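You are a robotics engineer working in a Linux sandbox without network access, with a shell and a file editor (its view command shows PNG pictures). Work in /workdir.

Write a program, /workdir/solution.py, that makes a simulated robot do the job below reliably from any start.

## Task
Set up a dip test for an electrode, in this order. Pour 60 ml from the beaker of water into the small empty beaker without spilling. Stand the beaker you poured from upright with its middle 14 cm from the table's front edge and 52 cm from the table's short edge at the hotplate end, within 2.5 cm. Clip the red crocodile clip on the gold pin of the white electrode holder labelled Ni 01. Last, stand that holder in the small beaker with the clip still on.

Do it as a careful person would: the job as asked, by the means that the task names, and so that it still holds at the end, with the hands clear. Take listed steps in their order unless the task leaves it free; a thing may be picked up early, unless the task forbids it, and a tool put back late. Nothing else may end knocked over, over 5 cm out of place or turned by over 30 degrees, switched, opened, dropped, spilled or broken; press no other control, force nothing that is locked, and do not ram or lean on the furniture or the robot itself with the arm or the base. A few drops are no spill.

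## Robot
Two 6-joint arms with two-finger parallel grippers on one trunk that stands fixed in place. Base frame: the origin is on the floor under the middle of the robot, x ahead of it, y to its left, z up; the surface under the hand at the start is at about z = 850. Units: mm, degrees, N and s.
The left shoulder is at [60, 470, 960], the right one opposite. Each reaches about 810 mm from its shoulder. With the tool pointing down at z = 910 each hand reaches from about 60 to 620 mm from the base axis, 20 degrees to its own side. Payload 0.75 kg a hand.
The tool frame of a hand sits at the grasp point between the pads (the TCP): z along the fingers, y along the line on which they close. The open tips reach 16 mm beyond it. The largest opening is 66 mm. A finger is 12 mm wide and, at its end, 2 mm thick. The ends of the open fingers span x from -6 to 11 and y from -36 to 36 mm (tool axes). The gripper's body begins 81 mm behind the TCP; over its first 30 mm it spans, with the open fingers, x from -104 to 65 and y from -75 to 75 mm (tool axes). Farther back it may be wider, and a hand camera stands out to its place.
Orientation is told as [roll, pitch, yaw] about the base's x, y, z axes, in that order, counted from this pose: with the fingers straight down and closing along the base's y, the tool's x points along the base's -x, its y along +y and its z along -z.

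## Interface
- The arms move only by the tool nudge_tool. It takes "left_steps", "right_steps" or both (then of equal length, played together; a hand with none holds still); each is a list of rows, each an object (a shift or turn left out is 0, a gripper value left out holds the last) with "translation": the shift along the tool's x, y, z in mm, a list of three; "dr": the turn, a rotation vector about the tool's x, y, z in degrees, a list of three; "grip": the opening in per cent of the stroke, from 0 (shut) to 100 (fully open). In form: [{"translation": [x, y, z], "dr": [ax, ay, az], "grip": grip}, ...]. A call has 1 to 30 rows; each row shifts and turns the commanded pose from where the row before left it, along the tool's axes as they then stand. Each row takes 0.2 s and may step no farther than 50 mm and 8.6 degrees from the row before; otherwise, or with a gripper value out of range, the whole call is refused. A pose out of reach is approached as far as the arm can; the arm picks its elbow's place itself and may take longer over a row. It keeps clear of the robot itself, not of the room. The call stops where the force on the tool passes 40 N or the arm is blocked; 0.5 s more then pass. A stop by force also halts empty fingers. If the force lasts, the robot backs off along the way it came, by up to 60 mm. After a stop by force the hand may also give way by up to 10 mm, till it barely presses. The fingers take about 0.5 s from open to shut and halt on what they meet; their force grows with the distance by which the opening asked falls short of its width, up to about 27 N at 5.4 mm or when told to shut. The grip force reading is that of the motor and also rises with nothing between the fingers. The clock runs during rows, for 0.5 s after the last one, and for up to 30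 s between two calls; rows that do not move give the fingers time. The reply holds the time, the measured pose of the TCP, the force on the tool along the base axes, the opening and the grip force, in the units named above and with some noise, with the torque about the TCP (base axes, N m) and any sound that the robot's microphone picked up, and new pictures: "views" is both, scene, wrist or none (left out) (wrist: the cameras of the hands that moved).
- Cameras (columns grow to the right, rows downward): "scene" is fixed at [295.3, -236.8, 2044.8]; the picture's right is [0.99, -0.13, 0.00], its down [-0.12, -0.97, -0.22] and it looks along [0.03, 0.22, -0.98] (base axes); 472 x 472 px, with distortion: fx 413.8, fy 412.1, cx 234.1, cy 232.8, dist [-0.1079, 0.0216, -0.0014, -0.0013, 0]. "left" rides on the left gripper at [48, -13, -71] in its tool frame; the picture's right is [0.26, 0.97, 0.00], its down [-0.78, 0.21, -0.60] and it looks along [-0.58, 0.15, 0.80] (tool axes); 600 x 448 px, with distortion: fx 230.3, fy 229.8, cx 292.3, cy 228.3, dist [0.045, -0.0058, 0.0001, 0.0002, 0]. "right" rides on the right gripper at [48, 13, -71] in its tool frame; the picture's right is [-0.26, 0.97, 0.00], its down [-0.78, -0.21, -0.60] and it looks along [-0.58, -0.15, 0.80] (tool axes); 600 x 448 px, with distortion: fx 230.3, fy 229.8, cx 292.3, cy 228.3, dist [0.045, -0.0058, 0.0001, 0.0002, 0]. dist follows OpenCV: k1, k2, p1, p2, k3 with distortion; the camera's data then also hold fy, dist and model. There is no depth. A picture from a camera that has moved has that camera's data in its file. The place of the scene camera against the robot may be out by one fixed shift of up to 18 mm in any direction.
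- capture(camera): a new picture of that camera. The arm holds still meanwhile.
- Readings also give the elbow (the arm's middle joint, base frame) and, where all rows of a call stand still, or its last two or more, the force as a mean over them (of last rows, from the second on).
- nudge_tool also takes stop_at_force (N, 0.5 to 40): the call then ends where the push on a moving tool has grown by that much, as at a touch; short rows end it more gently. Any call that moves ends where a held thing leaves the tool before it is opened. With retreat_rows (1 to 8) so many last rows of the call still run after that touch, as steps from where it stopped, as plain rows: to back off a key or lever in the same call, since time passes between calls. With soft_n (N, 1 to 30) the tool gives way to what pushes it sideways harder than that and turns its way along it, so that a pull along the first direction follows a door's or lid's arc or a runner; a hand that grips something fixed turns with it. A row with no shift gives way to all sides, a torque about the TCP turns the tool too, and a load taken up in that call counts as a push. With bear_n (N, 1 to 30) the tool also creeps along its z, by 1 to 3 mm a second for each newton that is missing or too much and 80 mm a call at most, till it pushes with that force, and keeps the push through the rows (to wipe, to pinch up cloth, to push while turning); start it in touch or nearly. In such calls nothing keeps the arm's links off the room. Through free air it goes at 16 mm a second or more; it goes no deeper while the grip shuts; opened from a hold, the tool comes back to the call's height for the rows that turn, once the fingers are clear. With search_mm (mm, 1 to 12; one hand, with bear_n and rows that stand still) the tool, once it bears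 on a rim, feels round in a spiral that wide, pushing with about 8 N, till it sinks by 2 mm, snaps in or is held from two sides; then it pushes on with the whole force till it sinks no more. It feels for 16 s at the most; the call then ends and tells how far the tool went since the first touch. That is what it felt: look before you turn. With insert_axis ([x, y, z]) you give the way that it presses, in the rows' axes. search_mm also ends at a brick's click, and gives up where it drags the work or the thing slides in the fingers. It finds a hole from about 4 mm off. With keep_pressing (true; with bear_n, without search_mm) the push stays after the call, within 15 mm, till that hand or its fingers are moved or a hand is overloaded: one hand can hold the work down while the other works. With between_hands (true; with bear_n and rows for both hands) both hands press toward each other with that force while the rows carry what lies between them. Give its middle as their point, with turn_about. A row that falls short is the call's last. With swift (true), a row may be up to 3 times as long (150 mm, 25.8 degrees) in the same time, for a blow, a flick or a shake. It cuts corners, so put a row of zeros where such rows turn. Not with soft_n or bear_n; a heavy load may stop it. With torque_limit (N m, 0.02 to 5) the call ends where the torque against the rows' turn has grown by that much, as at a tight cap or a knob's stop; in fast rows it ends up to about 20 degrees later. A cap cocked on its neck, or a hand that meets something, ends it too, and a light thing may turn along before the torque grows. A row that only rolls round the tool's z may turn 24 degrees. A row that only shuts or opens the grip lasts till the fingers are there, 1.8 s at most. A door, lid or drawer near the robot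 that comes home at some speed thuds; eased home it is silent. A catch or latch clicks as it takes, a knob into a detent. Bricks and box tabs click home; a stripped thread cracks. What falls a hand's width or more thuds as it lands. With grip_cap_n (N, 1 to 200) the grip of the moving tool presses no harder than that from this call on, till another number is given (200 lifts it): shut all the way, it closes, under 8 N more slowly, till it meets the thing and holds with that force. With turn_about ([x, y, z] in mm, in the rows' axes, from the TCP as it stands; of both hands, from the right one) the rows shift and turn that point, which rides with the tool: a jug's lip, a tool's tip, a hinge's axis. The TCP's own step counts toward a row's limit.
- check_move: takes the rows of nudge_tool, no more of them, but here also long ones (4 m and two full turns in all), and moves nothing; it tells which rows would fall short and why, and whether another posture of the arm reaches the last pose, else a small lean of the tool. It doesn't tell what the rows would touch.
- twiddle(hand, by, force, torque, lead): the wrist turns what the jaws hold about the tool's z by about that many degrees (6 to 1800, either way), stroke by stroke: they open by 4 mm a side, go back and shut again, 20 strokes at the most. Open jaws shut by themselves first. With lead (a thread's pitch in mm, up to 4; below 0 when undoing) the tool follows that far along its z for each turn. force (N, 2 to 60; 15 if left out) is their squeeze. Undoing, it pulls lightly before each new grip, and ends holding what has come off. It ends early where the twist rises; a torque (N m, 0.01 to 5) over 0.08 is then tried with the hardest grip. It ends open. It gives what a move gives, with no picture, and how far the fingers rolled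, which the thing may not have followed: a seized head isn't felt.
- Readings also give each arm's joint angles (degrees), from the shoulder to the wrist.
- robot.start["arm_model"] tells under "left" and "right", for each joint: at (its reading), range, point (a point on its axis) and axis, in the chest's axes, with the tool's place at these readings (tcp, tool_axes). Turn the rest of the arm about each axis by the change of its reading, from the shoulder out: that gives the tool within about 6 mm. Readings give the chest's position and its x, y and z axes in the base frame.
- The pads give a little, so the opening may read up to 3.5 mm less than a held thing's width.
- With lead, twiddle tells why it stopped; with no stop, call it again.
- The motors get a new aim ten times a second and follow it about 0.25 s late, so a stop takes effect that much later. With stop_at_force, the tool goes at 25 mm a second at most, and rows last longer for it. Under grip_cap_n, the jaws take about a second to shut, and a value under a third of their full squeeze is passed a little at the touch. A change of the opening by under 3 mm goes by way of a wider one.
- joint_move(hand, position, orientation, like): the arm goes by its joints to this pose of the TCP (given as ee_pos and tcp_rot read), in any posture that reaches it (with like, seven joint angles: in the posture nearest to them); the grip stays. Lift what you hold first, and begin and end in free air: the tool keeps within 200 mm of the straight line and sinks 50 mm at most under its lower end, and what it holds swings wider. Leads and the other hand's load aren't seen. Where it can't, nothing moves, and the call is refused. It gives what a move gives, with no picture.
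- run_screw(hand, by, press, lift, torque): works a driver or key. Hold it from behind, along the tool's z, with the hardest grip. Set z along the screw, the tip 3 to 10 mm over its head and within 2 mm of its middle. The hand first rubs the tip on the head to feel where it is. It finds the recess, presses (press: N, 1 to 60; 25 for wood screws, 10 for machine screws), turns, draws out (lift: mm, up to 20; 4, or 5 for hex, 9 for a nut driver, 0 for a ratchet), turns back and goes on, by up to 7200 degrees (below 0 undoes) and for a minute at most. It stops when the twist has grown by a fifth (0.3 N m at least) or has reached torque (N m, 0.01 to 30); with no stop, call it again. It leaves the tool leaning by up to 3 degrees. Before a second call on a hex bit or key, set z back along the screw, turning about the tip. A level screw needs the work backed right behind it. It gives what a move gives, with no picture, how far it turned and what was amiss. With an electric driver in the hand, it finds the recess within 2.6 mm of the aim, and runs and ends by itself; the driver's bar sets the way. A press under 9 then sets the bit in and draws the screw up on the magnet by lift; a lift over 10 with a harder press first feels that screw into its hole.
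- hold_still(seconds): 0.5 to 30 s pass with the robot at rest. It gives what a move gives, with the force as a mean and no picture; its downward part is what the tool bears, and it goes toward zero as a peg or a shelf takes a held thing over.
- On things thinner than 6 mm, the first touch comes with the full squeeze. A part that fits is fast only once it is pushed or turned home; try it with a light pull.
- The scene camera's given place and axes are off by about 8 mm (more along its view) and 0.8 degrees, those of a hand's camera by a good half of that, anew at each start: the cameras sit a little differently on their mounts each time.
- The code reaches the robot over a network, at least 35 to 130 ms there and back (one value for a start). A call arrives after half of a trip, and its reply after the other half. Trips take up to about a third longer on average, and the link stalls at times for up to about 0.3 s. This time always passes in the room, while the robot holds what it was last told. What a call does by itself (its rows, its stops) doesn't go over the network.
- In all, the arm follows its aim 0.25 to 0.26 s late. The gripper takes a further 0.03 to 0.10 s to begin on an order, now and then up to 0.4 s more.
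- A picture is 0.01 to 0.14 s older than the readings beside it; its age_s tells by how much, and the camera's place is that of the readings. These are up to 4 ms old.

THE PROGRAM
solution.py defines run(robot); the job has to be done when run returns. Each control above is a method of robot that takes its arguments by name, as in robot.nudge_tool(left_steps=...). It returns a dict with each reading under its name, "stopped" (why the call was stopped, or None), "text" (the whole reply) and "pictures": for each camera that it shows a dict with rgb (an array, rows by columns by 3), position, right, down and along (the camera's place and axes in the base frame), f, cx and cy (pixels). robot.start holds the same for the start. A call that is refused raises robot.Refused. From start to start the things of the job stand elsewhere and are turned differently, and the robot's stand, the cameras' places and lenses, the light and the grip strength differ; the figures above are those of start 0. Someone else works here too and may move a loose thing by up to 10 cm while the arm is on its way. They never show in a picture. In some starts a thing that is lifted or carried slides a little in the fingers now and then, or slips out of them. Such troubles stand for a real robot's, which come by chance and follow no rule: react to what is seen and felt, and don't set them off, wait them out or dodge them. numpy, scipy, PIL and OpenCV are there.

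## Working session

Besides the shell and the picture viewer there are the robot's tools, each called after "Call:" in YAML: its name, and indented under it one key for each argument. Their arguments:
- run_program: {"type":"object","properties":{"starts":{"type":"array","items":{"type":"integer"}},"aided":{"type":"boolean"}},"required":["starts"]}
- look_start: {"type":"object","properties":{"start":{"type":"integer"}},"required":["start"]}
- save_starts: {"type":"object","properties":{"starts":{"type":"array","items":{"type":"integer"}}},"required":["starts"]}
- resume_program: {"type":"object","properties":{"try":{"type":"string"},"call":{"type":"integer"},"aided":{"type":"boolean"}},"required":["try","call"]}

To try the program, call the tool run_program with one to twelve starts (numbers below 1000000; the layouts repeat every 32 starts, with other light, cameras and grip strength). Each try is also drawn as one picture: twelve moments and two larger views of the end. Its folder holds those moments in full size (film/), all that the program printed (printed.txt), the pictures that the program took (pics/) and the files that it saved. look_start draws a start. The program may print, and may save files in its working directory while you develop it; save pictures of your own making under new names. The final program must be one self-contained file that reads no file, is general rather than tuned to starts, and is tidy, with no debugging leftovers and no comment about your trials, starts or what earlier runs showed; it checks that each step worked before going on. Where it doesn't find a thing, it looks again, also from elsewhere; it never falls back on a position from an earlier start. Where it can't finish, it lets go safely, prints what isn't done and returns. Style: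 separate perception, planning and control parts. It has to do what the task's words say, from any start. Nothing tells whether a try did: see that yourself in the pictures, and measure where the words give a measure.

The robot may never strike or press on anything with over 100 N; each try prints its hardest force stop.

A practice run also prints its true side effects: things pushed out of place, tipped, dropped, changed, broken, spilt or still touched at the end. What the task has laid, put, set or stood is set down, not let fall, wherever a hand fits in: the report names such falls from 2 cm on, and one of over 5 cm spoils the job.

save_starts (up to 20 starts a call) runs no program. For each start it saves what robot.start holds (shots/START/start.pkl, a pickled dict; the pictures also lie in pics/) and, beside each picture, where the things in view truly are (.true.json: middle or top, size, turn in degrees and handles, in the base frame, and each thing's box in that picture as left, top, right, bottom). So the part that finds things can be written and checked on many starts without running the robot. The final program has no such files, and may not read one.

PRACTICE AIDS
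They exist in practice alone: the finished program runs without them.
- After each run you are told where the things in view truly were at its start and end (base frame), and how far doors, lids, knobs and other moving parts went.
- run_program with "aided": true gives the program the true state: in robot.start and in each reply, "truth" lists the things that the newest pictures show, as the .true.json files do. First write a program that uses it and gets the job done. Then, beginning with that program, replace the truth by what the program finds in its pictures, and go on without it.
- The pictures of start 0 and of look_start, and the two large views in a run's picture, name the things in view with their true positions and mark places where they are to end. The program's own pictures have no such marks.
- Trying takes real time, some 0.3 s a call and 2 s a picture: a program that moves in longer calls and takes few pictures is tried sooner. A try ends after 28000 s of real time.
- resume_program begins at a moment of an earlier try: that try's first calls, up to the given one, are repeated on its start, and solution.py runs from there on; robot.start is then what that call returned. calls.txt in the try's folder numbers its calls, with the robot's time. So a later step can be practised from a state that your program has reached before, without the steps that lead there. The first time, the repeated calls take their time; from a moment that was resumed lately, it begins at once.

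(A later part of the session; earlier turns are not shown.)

```bash
cd /workdir && sed -n 1350,1800p solution.py
```

```text
    return next((down for down in places if space.line([start, down.shifted(HOVER * UP), down], q)), grasp)


def plan_room(space, start, holder, clip, small, suits):
    """A way to draw and turn the lying holder to a place that suits: the route, the grasp and its end, or None."""
    middle = holder.apply([30, 0, 0])
    away, askew = azimuth_of(middle - small.foot), azimuth_of(holder.rot[:, 0])
    grasps = [top_grasp(holder, along, lean, turn, roll=roll) for roll in (0, 12, -12, 21, -21)
              for along in (30, 0, 60) for lean in (0, 15, -15, 30, -30) for turn in (0, 180)]
    pickups = [(grasp, *pickup) for grasp in grasps if space.strain(grasp.shifted(HOVER * UP)) < math.inf
               for pickup in top_pickups(space, start, grasp, HOLDER_OPENING)]
    shifts = [distance * heading(away + angle) for distance in (30, 50, 70, 100) for angle in (0, -40, 40, -80, 80)]
    shifts += [share * (at_height(HOLDER_HOME, middle[2] - TABLE_Z) - middle) for share in (0.3, 0.6, 1.0)]
    turns = (0.0,) if abs(askew) < 25 else (-askew, -askew / 2, 0.0)
    for moved in [holder.turned(turn * UP, middle).shifted(shift) for shift in shifts for turn in turns]:
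        swept = np.vstack([pose.apply(HOLDER.surface()) for pose in sampled([holder, moved], angle=10.0)[1:]])
        if clip is not None and cKDTree(swept).query(clip.apply(CLIP.surface()))[0].min() < 12:
            continue
        if min(beaker.distance(swept) for beaker in space.beakers) < 0 or not suits(moved):
            continue
        for grasp, route, q in pickups:
            end = moved @ holder.inverse() @ grasp
            if replace(touching(space), hand=hand_points(HOLDER_OPENING)).line([grasp, end, end.shifted(HOVER * UP)], q):
                return route, grasp, end
    return None


# ================================================================== control

class Stopped(Failure):
    """The robot ended a move early."""


class Hidden(Failure):
    """A hand has no place from which to see something."""


class Arm:
    """One arm: moves its tool along true poses, making up for the joints' play and sag."""

    ROW_TIME = 0.2
    PLAY = np.array([[-0.25, 0.25], [0.2, 2.3], [-0.1, 0.8], [-0.35, 0.35], [-0.35, 0.4], [-0.3, 0.3]])

    def __init__(self, robot, side):
        self.robot, self.side = robot, side
        self.chain = Chain(robot.start, side)
        self.take(robot.start)
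        self.first_snapshot = self.q, View(robot.start["pictures"][side])
        self.calibration = Calibration(self.chain, self.reading.inverse() @ self.first_snapshot[1].pose)
        self.play = self.PLAY.copy()
        self.command = self.aim = None
        self.load = self.held = self.widths = None
        self.heard = ""

    # ---- readings

    def order(self, control, **arguments):
        """Call one of the robot's controls and take in its readings."""
        try:
            self.take(control(**arguments))
        except self.robot.Refused as refusal:
            raise Failure(f"the robot refused an order for its {self.side} arm ({refusal})") from refusal

    def take(self, reply):
        self.reply = reply
        self.reading = Pose(np.array(reply[self.side + "_ee_pos"]), from_rpy(reply[self.side + "_tcp_rot"]))
        self.q = self.joints_behind(self.reading)
        self.opening = reply[self.side + "_grip_width"]

    def joints_behind(self, reading):
        """The joint readings, refined by the finer reading of the tool's pose."""
        told = np.array(self.reply[self.side + "_joint angles"])[self.chain.used]
        tool, points, axes = self.chain.links(told)
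        jac = np.vstack([np.radians(np.cross(axes, tool.pos - points)).T, 2 * axes.T, np.eye(6)])
        miss = np.concatenate([reading.pos - tool.pos, 2 * rotation_vector(reading.rot @ tool.rot.T), np.zeros(6)])
        return told + np.linalg.lstsq(jac, miss, rcond=None)[0]

    @property
    def pose(self):
        return self.calibration.tool(self.q)

    def outside(self, opening=None):
        """Points on the hand and on what it carries, in the tool frame."""
        hand = hand_points(self.opening if opening is None else opening)
        return hand if self.load is None else np.vstack([hand, self.held.apply(self.load.surface())])

    def snapshot(self):
        """The joint readings and a picture of the hand's camera."""
        return self.q, View(self.robot.capture(camera=self.side)["pictures"][self.side])

    def calibrate(self, snapshots):
        """Calibrate from pictures of the table taken with open fingers. Returns those that could be placed."""
        nominal = self.calibration.nominal_mount
        shift = camera_shift_on_mount([view for _, view in snapshots], nominal)
        sightings, views = [], []
        for q, view in snapshots:
            view.pose = view.pose.shifted(self.chain.forward(q).rot @ shift)
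            view.free = clear_of_fingers(view, nominal.shifted(shift), STROKE)
            camera, view.holes = pose_over_lattice(view)
            if camera is not None:
                sightings.append((q, camera))
                views.append(view)
        if len(views) < 3:
            raise Failure(f"the {self.side} camera doesn't show the table's holes")
        for view, camera in zip(views, self.calibration.begin(shift, sightings)):
            view.pose = camera
        return views

    def look(self):
        """A picture of the hand's camera, placed truly in the table frame; it also corrects the tool's pose."""
        _, view = self.snapshot()
        view.pose = self.pose @ self.calibration.mount()
        view.free = clear_of_fingers(view, self.calibration.mount(), self.opening)
        camera, view.holes = pose_over_lattice(view)
        if camera is not None:
            view.pose = camera
            self.calibration.add(self.q, camera, lasting=self.load is None)
        return view

    # ---- motion

    def jump(self, aim):
        """Command a posture near the present one by its joints."""
        like = np.zeros(7)
        like[self.chain.used] = aim
        command = self.chain.forward(aim)
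        self.order(self.robot.joint_move, hand=self.side, position=command.pos.tolist(),
                   orientation=to_rpy(command.rot).tolist(), like=like.tolist())
        self.command, self.aim = command, aim

    def take_command(self):
        """Command the posture that the arm has, so that later rows start from a known pose."""
        self.jump(self.q - self.play.mean(1))

    def aims_for(self, postures):
        """Joint aims that drag the joints through these postures, and which way each joint last went."""
        held, aim, pushed = self.q, self.aim, np.zeros(6)
        aims = []
        for q in postures:
            way = np.sign(q - held) * (abs(q - held) > [0.03, 0.04, 0.05, 0.12, 0.12, 0.2])
            aim = np.where(way > 0, q - self.play[:, 0], np.where(way < 0, q - self.play[:, 1], aim))
            held, pushed = np.where(way != 0, q, held), np.where(way != 0, way, pushed)
            aims.append(aim)
        return aims, pushed

    def learn_play(self, pushed):
        """Move the ends of each joint's dead band toward the lag that it now shows."""
        lag = self.q - self.aim
        if abs(lag - self.play.mean(1)).max() > 4:
            return
        for joint, (low, high) in enumerate(self.play):
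            if lag[joint] < low - 0.3 or lag[joint] > high + 0.3:
                self.play[joint] += 0.6 * (lag[joint] - np.clip(lag[joint], low, high))
            if pushed[joint]:
                end = 0 if pushed[joint] > 0 else 1
                self.play[joint, end] += 0.5 * (lag[joint] - self.play[joint, end])
        self.play.sort(axis=1)

    def send(self, commands, grip=None):
        """Play these commanded poses, one a row."""
        rows = []
        for command in commands:
            distance, angle = self.command.gap(command)
            count = max(1, math.ceil(distance / 48), math.ceil(angle / 8.4))
            start = self.command
            for index in range(count):
                step = start.toward(command, (index + 1) / count)
                change = self.command.inverse() @ step
                rows.append({"translation": change.pos.tolist(), "dr": rotation_vector(change.rot).tolist()})
                self.command = step
        if grip is not None:
            rows[0]["grip"] = float(np.clip(100 * grip / STROKE, 0, 100))
        for first in range(0, len(rows), 30):
            self.order(self.robot.nudge_tool, **{self.side + "_steps": rows[first:first + 30]})
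            self.heard += str(self.reply.get("heard") or "")
            reason = self.reply["stopped"] or ("out of reach" in self.reply["text"] and "short of its aim")
            if reason:
                if "now the measured one" in reason:
                    self.command, self.aim = self.reading, self.q
                else:
                    self.take_command()
                raise Stopped(f"the {self.side} arm was {reason}")

    def follow(self, postures):
        """Take the arm through these postures, one a row. Poses don't settle a straight wrist's joints, so there it jumps."""
        aims, pushed = self.aims_for(postures)
        for straight, steps in groupby(zip([self.aim, *aims], aims), lambda step: step[0][4] * step[1][4] < STRAIGHT_WRIST ** 2):
            stretch = [aim for _, aim in steps]
            if straight:
                for aim in reversed(stretch[::-4]):
                    self.jump(aim)
            else:
                self.send([self.chain.forward(aim) for aim in stretch])
                self.aim = nearest(self.chain.inverse(self.command), self.q)
        self.learn_play(pushed)

    def trace(self, poses):
        """Take the tool through these true poses, one a row."""
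        postures = [self.q]
        for pose in poses:
            postures.append(nearest(self.calibration.postures(pose), postures[-1]))
            if postures[-1] is None:
                raise Failure(f"the {self.side} arm can't reach {pose.pos.round()}")
        self.follow(postures[1:])

    def paced(self, durations):
        """For each row, the leg of the way and how far along it, starting and ending gently."""
        times = np.cumsum([0, *np.maximum(durations, 1e-3)])
        count = math.ceil(1.3 * times[-1] / self.ROW_TIME)
        shares = np.arange(1, count + 1) / count
        places = np.interp((shares - 0.3 * np.sin(2 * np.pi * shares) / (2 * np.pi)) * times[-1], times, np.arange(len(times)))
        legs = np.minimum(places.astype(int), len(durations) - 1)
        return zip(legs, places - legs)

    def move(self, *poses, speed=120.0, turn_speed=30.0):
        """Go in straight lines through these poses."""
        stops = [self.pose, *poses]
        durations = [max(distance / speed, angle / turn_speed) for distance, angle in map(Pose.gap, stops, stops[1:])]
        self.trace([stops[leg].toward(stops[leg + 1], share) for leg, share in self.paced(durations)])

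    def swing(self, postures, speed=220.0, turn_speed=40.0):
        """Go by the joints through these postures."""
        stops = [self.q, *postures]
        durations = []
        for start, end in zip(stops, stops[1:]):
            poses = [self.chain.forward(q) for q in np.linspace(start, end, 6)]
            distance, angle = 5 * np.max(list(map(Pose.gap, poses, poses[1:])), axis=0)
            durations.append(max(distance / speed, angle / turn_speed, abs(end - start).max() / 60))
        self.follow([stops[leg] + share * (stops[leg + 1] - stops[leg]) for leg, share in self.paced(durations)])

    def settle(self, pose, within=1.0, angle=1.0, tries=6):
        """Correct the tool's pose until it is this near."""
        for _ in range(tries):
            distance, turn = self.pose.gap(pose)
            if distance < within and turn < angle:
                break
            self.trace([pose])

    def touch_down(self, depth):
        """Go straight down in short steps until the tool no longer follows, by this depth at most; then ease off."""
        start, play = self.pose, self.play.copy()
        for down in np.arange(4.0, depth, 4.0):
            before = self.pose.pos[2]
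            self.trace([start.shifted(-down * UP)])
            self.play = play.copy()
            if before - self.pose.pos[2] < 1.0 and self.pose.pos[2] - start.pos[2] + down > 5.5:
                break
        self.aim = self.q - self.play.mean(1)
        self.send([self.chain.forward(self.aim)])

    def grip(self, opening):
        self.send([self.command], grip=opening)

    def grasp(self, kind, pose, widths):
        """Shut the fingers on a thing at this pose and check by their opening that they have it."""
        opening = self.opening
        self.grip(0)
        self.grip(0)
        if not widths[0] < self.opening < widths[1]:
            self.release(opening)
            raise Failure(f"the {self.side} hand missed the {kind.name}")
        self.load, self.held, self.widths = kind, self.pose.inverse() @ pose, widths

    def holds(self):
        return self.load is not None and self.widths[0] < self.opening < self.widths[1]

    def release(self, *openings):
        self.load = self.held = None
        for opening in openings:
            self.grip(opening)
        self.grip(openings[-1])


# ---- looking

class Bench:
    """Both arms, and what they have seen of the table."""

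    SWEEPS = {"left": [(360, 520, 220, 75, 10), (340, 330, 230, -85, 8), (480, 330, 220, -100, 8),
                       (400, 60, 210, -20, 10), (350, 190, 230, 0, 5)],
              "right": [(340, -250, 230, 85, 8), (480, -200, 210, 100, 10), (400, -60, 210, 20, 10), (380, -190, 220, 0, 5)]}
    OVER_BEAKERS, OVER_HOLDER = 94.0, 140.0
    RESTS = {"left": (300, 400, 220, -20, 10), "right": (300, -400, 220, 20, 10)}

    def __init__(self, robot):
        self.left, self.right = Arm(robot, "left"), Arm(robot, "right")
        self.front = self.side = None
        self.things = {}
        self.floor = self.OVER_BEAKERS

    def other(self, arm):
        return self.right if arm is self.left else self.left

    def space(self, arm, opening=None, other_postures=None):
        """The room for an arm's moves above all that stands on the table, with the other arm as it is or as it will be."""
        other = self.other(arm)
        points = [arm_points(other.calibration, q, other.outside()) for q in other_postures or [other.q]]
        beakers = [thing for thing in self.things.values() if isinstance(thing, Beaker)]
        back = math.inf if self.front is None else self.front + BARE_DEPTH
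        return Space(arm.calibration, arm.outside(opening), cKDTree(np.vstack(points)), beakers, back, self.floor)

    def go_to(self, arm, x, y, height, azimuth, lean):
        """Swing an arm to a pose high above the table, if there is a way."""
        postures = arm.calibration.postures(Pose(at_height((x, y), height), tool_rotation(azimuth, lean)))
        goal, space = nearest(postures, np.array([0, 0, 90, 0, 90, 0])), self.space(arm)
        route = goal is not None and space.margin(goal) >= 0 and space.route(arm.q, goal)
        if route:
            arm.swing(route)
        return bool(route)

    def rest(self, arm):
        if not self.go_to(arm, *self.RESTS[arm.side]):
            raise Failure(f"the {arm.side} arm has no way back to its side")

    def rest_both(self):
        self.rest(self.right)
        self.rest(self.left)

    def sweep(self, arm, take_picture):
        return [take_picture() for stop in self.SWEEPS[arm.side] if self.go_to(arm, *stop)]

    def survey(self):
        """Calibrate both hands, and find the table's edges and all the things."""
        for arm in (self.left, self.right):
            arm.take_command()
        views = {}
        for arm in (self.left, self.right):
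            self.rest(self.other(arm))
            views[arm] = arm.calibrate([arm.first_snapshot, *self.sweep(arm, arm.snapshot)])
        self.rest(self.right)
        self.find_edges(views[self.left])
        mismatch = self.left.calibration.base_shift - self.right.calibration.base_shift
        self.shift_right_hand(views[self.right], whole_steps(mismatch))
        for arm, kind in ((self.left, WATER_BEAKER), (self.left, SMALL_BEAKER), (self.right, HOLDER), (self.right, CLIP)):
            self.things[kind] = self.search(kind, views[arm])[0]
        self.match_hands(views[self.left], views[self.right])

    def find_edges(self, views):
        for _ in range(3):
            front, side = table_edge(views, -heading(0)), table_edge(views, heading(90))
            if front is not None and side is not None:
                self.front, self.side = -front, side
                return
            x, y = np.random.default_rng(len(views)).uniform(-30, 30, 2)
            stops = [(340 + x, 520 + y, 170, 60, 15), (300 + x, 250 + y, 170, -60, 0)]
            views = views + [self.left.look() for stop in stops if self.go_to(self.left, *stop)]
        raise Failure("the table's edges can't be made out")

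    def shift_right_hand(self, views, step):
        self.right.calibration.shift_table(step)
        for view in views:
            view.pose = view.pose.shifted(step)

    def match_hands(self, left_views, right_views):
        """Each hand knows the lattice only up to whole steps: take the step at which they see the same things."""
        small, holder = self.things[SMALL_BEAKER], self.things[HOLDER]

        def agreement(step):
            return (replace(small, foot=small.foot - step).refitted(right_views, 2.0).score
                    + replace(holder, pose=holder.pose.shifted(step)).refitted(left_views, 2.0).score - norm(step) / 1000)

        step = max(block(*[(0, -HOLE_PITCH, HOLE_PITCH)] * 2, (0,)), key=agreement)
        self.shift_right_hand(right_views, step)
        for kind in (HOLDER, CLIP):
            self.things[kind].pose = self.things[kind].pose.shifted(step)

    def search(self, kind, views, centre=None):
        """Where the pictures may show a thing, around a place or anywhere, the likeliest first."""
        half = 0.46 * BARE_DEPTH
        squares = [([self.front + half, y], half) for y in (-half, half)] if centre is None else [(centre, 130.0)]
        taken = [thing.top for thing in self.things.values() if isinstance(thing, Beaker) and thing.kind is not kind]
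        found = [thing for square in squares for thing in kind.candidates(views, *square)]
        return sorted(found, key=lambda thing: any(norm(thing.top - top) < 45 for top in taken) - thing.score)

    def look_from(self, arm, route):
        if route is None:
            raise Hidden(f"the {arm.side} hand has no free place from which to look")
        arm.swing(route)
        return arm.look()

    def look_at(self, arm, target, distances, slant=0.0, side=None):
        return self.look_from(arm, self.space(arm).viewpoint(arm.q, target, distances, slant, side))

    def guesses(self, arm, kind):
        """Where a thing may be: where it was, then near there, then anywhere on the table."""
        last, views = self.things[kind], []
        yield last
        with suppress(Hidden):
            for slant, side in ((0, None), (25, 180)):
                views.append(self.look_at(arm, at_height(last.top, 0), (300, 250), slant, side))
            yield from self.search(kind, views, last.top)[:2]
        views += self.sweep(arm, arm.look) or [arm.look()]
        yield from self.search(kind, views)[:3]

    def locate(self, arm, kind):
        """Find a thing and measure its place from close above."""
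        for guess in self.guesses(arm, kind):
            with suppress(Hidden):
                view = self.look_at(arm, guess.top, (145, 180, 220))
                thing = guess.refitted([view], 6.0)
                if thing.score > kind.CLEAR_FIT:
                    self.things[kind] = self.examine(arm, thing, view) if isinstance(thing, Beaker) else thing
                    return self.things[kind]
        raise Failure(f"the {kind.name} is nowhere to be seen")

    def examine(self, arm, beaker, from_above):
        """Look at a beaker from its sides too, for its spout and its water."""
        views = [from_above]
        near_side = azimuth_of(arm.chain.shoulder - beaker.foot)
        for turn in (-45, 45, 0, 90):
            views.append(self.look_at(arm, beaker.top - 20 * UP, (180, 220), 40.0, near_side + turn))
            beaker, lead = with_spout(views, beaker)
            if len(views) > 2 and lead > 0.03:
                break
        beaker = replace(beaker, ml=water_in(views[1:], beaker), score=score_at(views, beaker.kind, beaker.pose))
        if not beaker.refitted(views[-1:], 1.0).score > 0.15:
            raise Failure(f"the {beaker.kind.name} didn't stay in its place")
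        return beaker

    def way_to_watch(self, arm, other_postures=None, side=90.0):
        """A route to where an idle hand sees the small beaker and is out of the other arm's way, or None."""
        space = replace(self.space(arm, other_postures=other_postures), apart=42.0)
        target = self.things[SMALL_BEAKER].top
        if arm is self.right:
            return space.viewpoint(arm.q, target, (180, 220, 260), 45.0, -side)
        return replace(space, sight=0.75).viewpoint(arm.q, target + 20 * UP, (210, 250, 300, 350), 50.0, side)

    def watch(self, arm, other_postures=None, side=90.0):
        return self.look_from(arm, self.way_to_watch(arm, other_postures, side))

    def small_stays(self, view):
        """Whether a watching hand's picture shows the small beaker where it was. If it shows it elsewhere, that is noted."""
        small = self.things[SMALL_BEAKER]
        seen = small.refitted([view], 5.0)
        if seen.score > 0.125 and norm(seen.foot - small.foot) < 3.5:
            return True
        seen = self.search(SMALL_BEAKER, [view], small.top)[0]
        if seen.score > SMALL_BEAKER.CLEAR_FIT:
            self.things[SMALL_BEAKER] = replace(small, foot=seen.foot)
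        return False

    def check_small(self, view):
        if not self.small_stays(view):
            raise Failure("the small beaker isn't where it was")

    def watched_small(self, arm):
        """The small beaker, found anew if the watching hand no longer sees it in its place."""
        if not self.small_stays(arm.look()):
            if self.other(arm).load is None:
                self.rest(self.other(arm))
            self.locate(arm, SMALL_BEAKER)
```

```bash
cd /workdir && sed -n 1800,2263p solution.py
```

```text
            self.locate(arm, SMALL_BEAKER)
            self.watch(arm)
        return self.things[SMALL_BEAKER]

    def withdraw(self, arm):
        """Draw an empty hand back along its fingers and raise it above all that stands on the table."""
        def lowest():
            return arm.pose.apply(arm.outside())[:, 2].min() - TABLE_Z

        if lowest() < self.floor:
            back = -arm.pose.rot[:, 2] if arm.pose.rot[2, 2] > -0.7 else UP
            arm.move(arm.pose.shifted(65 * back), speed=35)
        while lowest() < self.floor:
            higher = nearest(arm.calibration.postures(arm.pose.shifted((self.floor + 6 - lowest()) * UP)), arm.q)
            arm.swing([arm.q - [0, 4, 0, 0, 0, 0] if higher is None else higher], speed=90)


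# ---- the work with the water

def required(plan, what):
    if plan is None:
        raise Failure(f"there is no free way to {what}")
    return plan


class WaterWork:
    """The left hand pours and stands the beaker; the right hand watches the small beaker."""

    DOSE, TOLERANCE = 60.0, 4.0
    FROM_FRONT, FROM_SIDE = 140.0, 520.0
    ANY_SPOUT = range(-180, 180, 15)

    def __init__(self, bench):
        self.bench, self.arm, self.watcher = bench, bench.left, bench.right
        self.poured, self.allowed_miss = 0.0, 15.0
        self.hold = self.pouring = None

    @property
    def goal(self):
        return at_height((self.bench.front + self.FROM_FRONT, self.bench.side - self.FROM_SIDE), 0)

    def space(self):
        return self.bench.space(self.arm)

    def can_watch(self, postures):
        return self.bench.way_to_watch(self.watcher, postures) is not None

    def locate_beakers(self):
        self.bench.rest(self.watcher)
        small = self.bench.locate(self.arm, SMALL_BEAKER)
        return self.bench.locate(self.arm, WATER_BEAKER), small

    def pour(self):
        for _ in range(4):
            water, small = self.locate_beakers()
            if self.poured:
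                self.poured = small.ml
            if self.poured > self.DOSE - self.TOLERANCE:
                return
            tilts = gush_tilts(water.ml, self.DOSE - self.poured)
            plan = plan_pour(self.space(), self.arm.q, water, small, tilts, self.can_watch)
            if plan:
                break
            turn = plan_turn(self.space(), self.arm.q, water, small, self.goal, tilts, self.can_watch)
            self.shift(*required(turn, "turn the beaker's spout"))
        route, pour, postures = required(plan, "pour")
        self.pick_up(route, pour.held, postures)
        self.tip(self.carry_to_pour(pour, tilts), water.ml)

    def stand(self):
        """Stand the beaker at its place; where it lands off it, move it again and allow more of the task's tolerance."""
        if self.arm.holds():
            self.set_down(places_around(self.goal, self.bench.watched_small(self.watcher)), self.ANY_SPOUT)
        for _ in range(3):
            self.bench.rest(self.watcher)
            if norm(self.bench.locate(self.arm, WATER_BEAKER).foot - self.goal) < self.allowed_miss:
                return
            self.allowed_miss = min(self.allowed_miss + 4, 23.0)
            water, small = self.locate_beakers()
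            move = plan_move(self.space(), self.arm.q, water, places_around(self.goal, small), self.ANY_SPOUT)
            self.shift(*required(move, "move the beaker to its place"))
        raise Failure("the beaker doesn't stand at its place")

    def shift(self, route, held, place, spout):
        """Pick the beaker up and stand it anew."""
        grasps = self.bench.things[WATER_BEAKER].pose @ held.inverse(), hand_at(held, place, spout)
        poses = [pose for grasp in grasps for pose in sampled(side_approach(grasp), 30.0)]
        self.pick_up(route, held, [q for pose in poses for q in self.arm.calibration.postures(pose)])
        self.set_down([place], spout + np.array([0, -10, 10, -20, 20]))

    def pick_up(self, route, held, postures):
        """Take the beaker from the side and lift it a little, with the other hand clear of the postures to come.

        It is carried by the planned hold and poured by the measured one."""
        arm, water = self.arm, self.bench.things[WATER_BEAKER]
        grasp = water.pose @ held.inverse()
        arm.swing(route)
        with suppress(Hidden):
            self.bench.check_small(self.bench.watch(self.watcher, postures))
        self.offset_of(water)
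        _, behind, _ = side_approach(grasp)
        arm.move(behind, speed=70)
        near = behind.toward(grasp, 0.4).shifted(self.offset_of(water))
        arm.move(near, speed=25)
        offset = self.offset_of(water)
        arm.settle(behind.toward(grasp, 0.4).shifted(offset), 0.8)
        arm.move(grasp.shifted(offset), speed=25)
        arm.grasp(WATER_BEAKER, water.pose.shifted(offset), (55.0, 64.0))
        self.hold, arm.held = arm.held.shifted(-arm.held.pos * [0, 1, 0]), held
        lifted = arm.pose.shifted(CARRY_HEIGHT * UP)
        arm.move(lifted, speed=25)
        arm.settle(lifted, 2.0)

    def offset_of(self, water):
        """How far to the side of its known place the approaching hand sees the beaker, or else the watching one."""
        for arm in (self.arm, self.watcher):
            seen = water.refitted([arm.look()], 7.0)
            if seen.score > 0.15 and norm(seen.foot - water.foot) < 9:
                across = self.arm.pose.rot[:, 1] * [1, 1, 0]
                return (seen.foot - water.foot) @ across * across
        raise Failure("the beaker of water isn't where it was")

    def check_hold(self):
        """Follow a small slide of the beaker in the fingers; after a large one it has to be taken anew."""
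        views = [self.arm.look(), self.watcher.look()]
        self.hold, score = hold_seen(views, WATER_BEAKER, self.arm.pose, self.hold, 1.5, 5.0)
        slide, turn = self.hold.gap(self.arm.held)
        if score < 0.19 or slide > 14 or turn > 12 or not self.arm.holds():
            raise Failure("the beaker has slipped in the fingers")

    def carry_to_pour(self, pour, tilts):
        """Bring the beaker to the start of a pour beside the small one."""
        self.check_hold()
        small = self.bench.watched_small(self.watcher)
        for _ in range(3):
            pour, way = required(plan_pour_from_hand(self.space(), self.arm.q, pour, small, tilts), "pour")
            self.arm.swing(way, speed=70, turn_speed=20)
            small = self.bench.watched_small(self.watcher)
            if small is pour.small:
                return pour
        raise Failure("the small beaker doesn't stay in its place")

    @property
    def tilt(self):
        """How far the held beaker leans toward the small one."""
        axis = (self.arm.pose @ self.pouring.held).rot[:, 2]
        return math.degrees(math.atan2(axis @ heading(self.pouring.direction), axis[2]))

    def follow_hold(self):
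        """Keep the lip in its place if the beaker has slid."""
        self.check_hold()
        if self.hold is not self.pouring.held:
            self.pouring = replace(self.pouring, held=self.hold)
            self.arm.move(self.pouring.pose(self.tilt), speed=15, turn_speed=8)

    def tip(self, pour, ml):
        """Pour in gushes until the small beaker shows the dose."""
        arm, self.pouring = self.arm, pour
        self.follow_hold()
        arm.move(*self.pouring.poses(self.tilt, pour.ready_tilt)[1:], speed=40, turn_speed=13)
        for _ in range(3):
            self.follow_hold()
            arm.settle(self.pouring.pose(pour.ready_tilt), 1.5, 0.7)
            self.bench.check_small(self.watcher.look())
            dose, self.poured = self.DOSE - self.poured, self.DOSE
            arm.trace(self.pouring.gush(gush_tilts(ml, dose)[1]))
            ml, self.poured = ml - dose, self.level_near(self.DOSE)
            if self.poured > self.DOSE - self.TOLERANCE:
                self.right_beaker()
                return
        raise Failure("too little water has flowed")

    def level_near(self, expected):
        """Millilitres in the small beaker as the watching hand sees them."""
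        views = [self.watcher.look(), self.watcher.look()]
        self.bench.check_small(views[-1])
        level = water_in(views, self.pouring.small)
        if abs(level - expected) > 22:
            raise Failure("the level in the small beaker can't be read from there")
        return level

    def right_beaker(self):
        """Bring the tilted beaker upright again."""
        self.arm.move(*[pose.shifted(5 * UP) for pose in self.pouring.poses(self.tilt, 0)[1:]], speed=70, turn_speed=25)
        self.pouring = None

    def set_down(self, places, spouts):
        way, _, _ = required(plan_standing(self.space(), self.arm.q, self.arm.held, places, spouts), "stand the beaker")
        self.arm.swing(way, speed=70, turn_speed=20)
        self.let_go()

    def let_go(self):
        """Lower the beaker until it stands, open the fingers and back off below its flared rim."""
        arm = self.arm
        if arm.holds():
            arm.touch_down((arm.pose @ arm.held).pos[2] - TABLE_Z + 16)
        beaker = arm.pose @ arm.held
        self.bench.things[WATER_BEAKER] = Beaker(WATER_BEAKER, at_height(beaker.pos, 0), azimuth_of(beaker.rot[:, 0]))
        arm.release(STROKE)
        low = replace(arm.pose, pos=at_height(arm.pose.pos, min(arm.pose.pos[2] - TABLE_Z + 1, 50)))
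        arm.move(low, side_approach(low)[1], speed=25)
        self.bench.withdraw(arm)

    def put_down(self):
        """After a failure, stand the beaker where it is, or as near as there is room."""
        arm = self.arm
        if self.pouring:
            self.right_beaker()
        if arm.holds():
            self.bench.small_stays(self.watcher.look())
            small, beaker = self.bench.things[SMALL_BEAKER], arm.pose @ arm.held
            place, spout = at_height(beaker.pos, 0), azimuth_of(beaker.rot[:, 0])
            plan = plan_standing(self.space(), arm.q, arm.held, places_around(place, small, (20, 45)), self.ANY_SPOUT)
            if plan and not standing_way(self.space(), arm.q, arm.held, place, spout):
                arm.swing(plan[0], speed=70, turn_speed=20)
        if arm.load:
            self.let_go()


# ---- the work with the electrode

class ElectrodeWork:
    """The right hand clips the lead on and stands the holder; the left hand watches the small beaker."""

    CLIP_WIDTHS, HOLDER_WIDTHS = (15.0, 27.0), (6.0, 17.0)

    def __init__(self, bench):
        self.bench, self.arm, self.watcher = bench, bench.right, bench.left
        self.grasped_at, self.way_back = None, []
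        self.clipped = False

    def space(self):
        return self.bench.space(self.arm, CLIP_OPENING)

    def locate_holder(self):
        """Find the lying holder and see whether the clip is on its pin. Returns its pose."""
        self.arm.grip(STROKE)
        holder = self.bench.locate(self.arm, HOLDER).pose
        view = self.bench.look_at(self.arm, holder.apply([PIN_TIP - 10, 0, 0]), (145, 180, 220))
        self.clipped = is_clipped([view], holder)
        return holder

    def clip_on(self):
        arm, bench = self.arm, self.bench
        bench.rest(arm)
        bench.watch(self.watcher)
        for _ in range(3):
            holder = self.locate_holder()
            if self.clipped:
                return
            clip = bench.locate(arm, CLIP)
            small, space = bench.watched_small(self.watcher), self.space()

            def plan_at(place):
                return plan_holder(space, arm.q, place, small) and plan_clipping(space, arm.q, clip.pose, place)

            plan = plan_at(holder)
            if plan:
                break
            self.draw_holder(*required(plan_room(space, arm.q, holder, clip.pose, small, plan_at), "make room for the clip"))
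        route, lean = required(plan, "take the clip to the pin")
        arm.swing(route)
        self.pick_up(CLIP, lambda pose: clip_grasp(pose, lean), CLIP_OPENING, self.CLIP_WIDTHS)
        self.push_on()
        self.let_go(CLIP_OPENING)
        self.locate_holder()
        if not self.clipped:
            raise Failure("the clip isn't on the pin")

    def pick_up(self, kind, grasp_of, opening, widths):
        """Come down on a lying thing, aiming anew on the way, and shut the fingers on it."""
        arm, thing = self.arm, self.bench.things[kind]
        arm.grip(opening)
        self.bench.check_small(self.watcher.look())
        for height, reach in ((45.0, 5.0), (14.0, 3.0)):
            thing = self.seen_again(thing, reach)
            arm.move(grasp_of(thing.pose).shifted(height * UP), speed=50)
        thing = self.seen_again(thing, 2.0)
        self.grasped_at = grasp_of(thing.pose)
        arm.settle(self.grasped_at.shifted(14 * UP), 0.7)
        arm.move(self.grasped_at, speed=20)
        arm.settle(self.grasped_at, 0.8, tries=3)
        arm.grasp(kind, thing.pose, widths)

    def seen_again(self, thing, reach, view=None):
        thing = thing.refitted([view or self.arm.look()], reach)
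        if thing.score < 0.2:
            raise Failure(f"the {thing.kind.name} isn't where it was")
        self.bench.things[thing.kind] = thing
        return thing

    def draw_holder(self, route, grasp, end):
        """Draw the lying holder along the table."""
        hold = self.bench.things[HOLDER].pose.inverse() @ grasp
        self.arm.swing(route)
        self.pick_up(HOLDER, lambda pose: pose @ hold, HOLDER_OPENING, self.HOLDER_WIDTHS)
        self.arm.move(self.grasped_at.shifted(3 * UP), end.shifted(3 * UP), end, speed=25, turn_speed=20)
        self.let_go(HOLDER_OPENING)

    def let_go(self, opening):
        arm = self.arm
        self.bench.things[arm.load] = Lying(arm.load, arm.load.laid(arm.pose @ arm.held))
        arm.release(opening)
        self.bench.withdraw(arm)

    def aim_clip(self, holder_reach):
        """Measure the clip in the hand and the holder on the table in one picture. Returns the holder's pose."""
        arm = self.arm
        view = arm.look()
        clip, score = fit_outline([view], CLIP, arm.pose @ arm.held, LYING, 12.0, Pose(arm.pose.pos, np.eye(3)))
        if score < 0.2 or not arm.holds():
            raise Failure("the clip has slipped in the fingers")
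        arm.held = arm.pose.inverse() @ clip
        CLIP.hide(view, clip)
        return self.seen_again(self.bench.things[HOLDER], holder_reach, view).pose

    def push_on(self):
        """Take the clip to the pin and push it on until it snaps. Short steps one way keep the joints' play taken up."""
        arm = self.arm
        low = replace(touching(self.space()), hand=hand_points(CLIP_OPENING - 8))
        ready = before_pin(self.bench.things[HOLDER].pose, arm.held, PIN_GAP)
        arm.swing(required(low_way(low, arm.q, ready.shifted(8 * UP), 14.0), "take the clip to the pin"), speed=60, turn_speed=25)
        for aside, first_reach in ((0.0, 6.0), (0.9, 15.0), (-0.9, 15.0)):
            for gap, reach in ((PIN_GAP, first_reach), (PIN_GAP - 3, 3.0), (PIN_GAP - 6, 2.0)):
                holder = self.aim_clip(reach)
                holder = holder.shifted(aside * holder.rot[:, 1])
                arm.move(before_pin(holder, arm.held, gap), speed=15, turn_speed=15)
            arm.heard = ""
            for gap in np.arange(PIN_GAP - 9, -17.0, -3.0):
                arm.move(before_pin(holder, arm.held, gap), speed=8)
                if "snap" in arm.heard:
                    return
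            arm.move(before_pin(holder, arm.held, PIN_GAP + 2), speed=12)
        raise Failure("the clip doesn't take on the pin")

    def dip(self):
        arm, bench = self.arm, self.bench
        if bench.floor == Bench.OVER_HOLDER and self.holder_stands():
            return
        if not self.clipped:
            self.clip_on()
        for _ in range(3):
            holder, small, space = bench.things[HOLDER].pose, bench.watched_small(self.watcher), self.space()

            def plan_at(place):
                return plan_holder(space, arm.q, place, small)

            plan = plan_at(holder)
            if plan:
                break
            self.draw_holder(*required(plan_room(space, arm.q, holder, None, small, plan_at), "make room for the holder"))
            self.locate_holder()
        route, lean, azimuth, postures = required(plan, "take the holder to the small beaker")
        arm.swing(route)
        bench.watch(self.watcher, postures, azimuth + 60)
        self.pick_up(HOLDER, lambda pose: holder_grasp(pose, lean), HOLDER_OPENING, self.HOLDER_WIDTHS)
        arm.held = arm.held.shifted(-arm.held.pos * [0, 1, 0])
        arm.move(arm.pose.shifted(HOVER * UP), speed=50)
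        self.stand_in(self.carry_to_beaker())
        if not self.holder_stands():
            raise Failure("the holder doesn't stand in the small beaker with the clip on")

    def carry_to_beaker(self):
        """Bring the holder upright over the small beaker and measure how it hangs. Returns the poses of the dip."""
        arm, small = self.arm, self.bench.things[SMALL_BEAKER]
        route, azimuth, tilt = required(plan_dip(self.space(), arm.q, arm.held, small), "stand the holder")
        self.way_back, self.bench.floor = [arm.q], Bench.OVER_HOLDER
        arm.swing(route, speed=90, turn_speed=25)
        self.way_back = route[::-1] + self.way_back
        views = [arm.look(), self.watcher.look()]
        self.bench.check_small(views[1])
        held, score = hold_seen(views, HOLDER, arm.pose, arm.held, 1.0, 9.0)
        if score < 0.12 or not arm.holds():
            raise Failure("the holder has slipped in the fingers")
        arm.held = held
        return dip_poses(held, small, azimuth, tilt)

    def stand_in(self, poses):
        arm = self.arm
        over, down, away = poses
        arm.move(over, speed=30, turn_speed=15)
        arm.move(down.shifted(10 * UP), speed=30)
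        arm.settle(down.shifted(10 * UP))
        arm.move(down, speed=10)
        arm.release(22.0, HOLDER_OPENING)
        self.way_back = []
        arm.move(away, speed=30)
        self.bench.withdraw(arm)

    def holder_stands(self):
        """Whether both hands see the holder standing in the small beaker with the clip on its pin."""
        bench, small = self.bench, self.bench.things[SMALL_BEAKER]
        self.arm.grip(STROKE)
        views = [bench.look_at(self.arm, small.top, (220, 260, 300), 45.0, -90.0), self.watcher.look()]
        holder, score = holder_in_beaker(views, small)
        if score < 0.1:
            bench.floor = Bench.OVER_BEAKERS
            return False
        if not is_clipped(views, holder):
            raise Failure("the clip isn't on the standing holder's pin")
        return True

    def put_down(self):
        """After a failure, lay down what the hand holds."""
        arm, self.clipped = self.arm, False
        if arm.load and arm.opening > 0.7:
            while self.way_back:
                arm.swing([self.way_back.pop(0)], speed=60, turn_speed=25)
            if arm.pose.pos[2] > TABLE_Z + 50:
                down = laying_pose(self.space(), arm.q, arm.held, self.grasped_at)
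                arm.move(down.shifted(HOVER * UP), down, speed=40)
            else:
                arm.move(replace(arm.pose, pos=at_height(arm.pose.pos, self.grasped_at.pos[2] - TABLE_Z + 0.5)), speed=25)
        if arm.load:
            self.way_back = []
            self.let_go(CLIP_OPENING)


# ---- the job

TRIES = 6


def clear_hands(bench, works):
    """Set down whatever the hands hold and raise them. Returns whether both are empty."""
    for work in works:
        for _ in range(3):
            try:
                work.put_down()
                bench.withdraw(work.arm)
                break
            except Failure as failure:
                print(f"While letting go: {failure}.")
    return all(work.arm.load is None for work in works)


def attempt(name, step, bench, works):
    """Do a step, beginning it anew with empty hands after each failure. Returns whether it was done."""
    for _ in range(TRIES):
        try:
            step()
            return True
        except Failure as failure:
            print(f"Could not {name}: {failure}.")
            if not clear_hands(bench, works):
                break
    return False


def run(robot):
    bench = Bench(robot)
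    works = water, electrode = WaterWork(bench), ElectrodeWork(bench)
    steps = [("survey the table", bench.survey),
             ("pour 60 ml into the small beaker", water.pour),
             ("stand the beaker at its place", water.stand),
             ("clip the red clip on the holder's pin", electrode.clip_on),
             ("stand the holder in the small beaker", electrode.dip),
             ("see that the beaker is still at its place", water.stand),
             ("take the hands back", bench.rest_both)]
    for index, (name, step) in enumerate(steps):
        if not attempt(name, step, bench, works):
            print("Not done: " + "; ".join(name for name, _ in steps[index:]) + ".")
            return
    print("The dip test is set up.")
```

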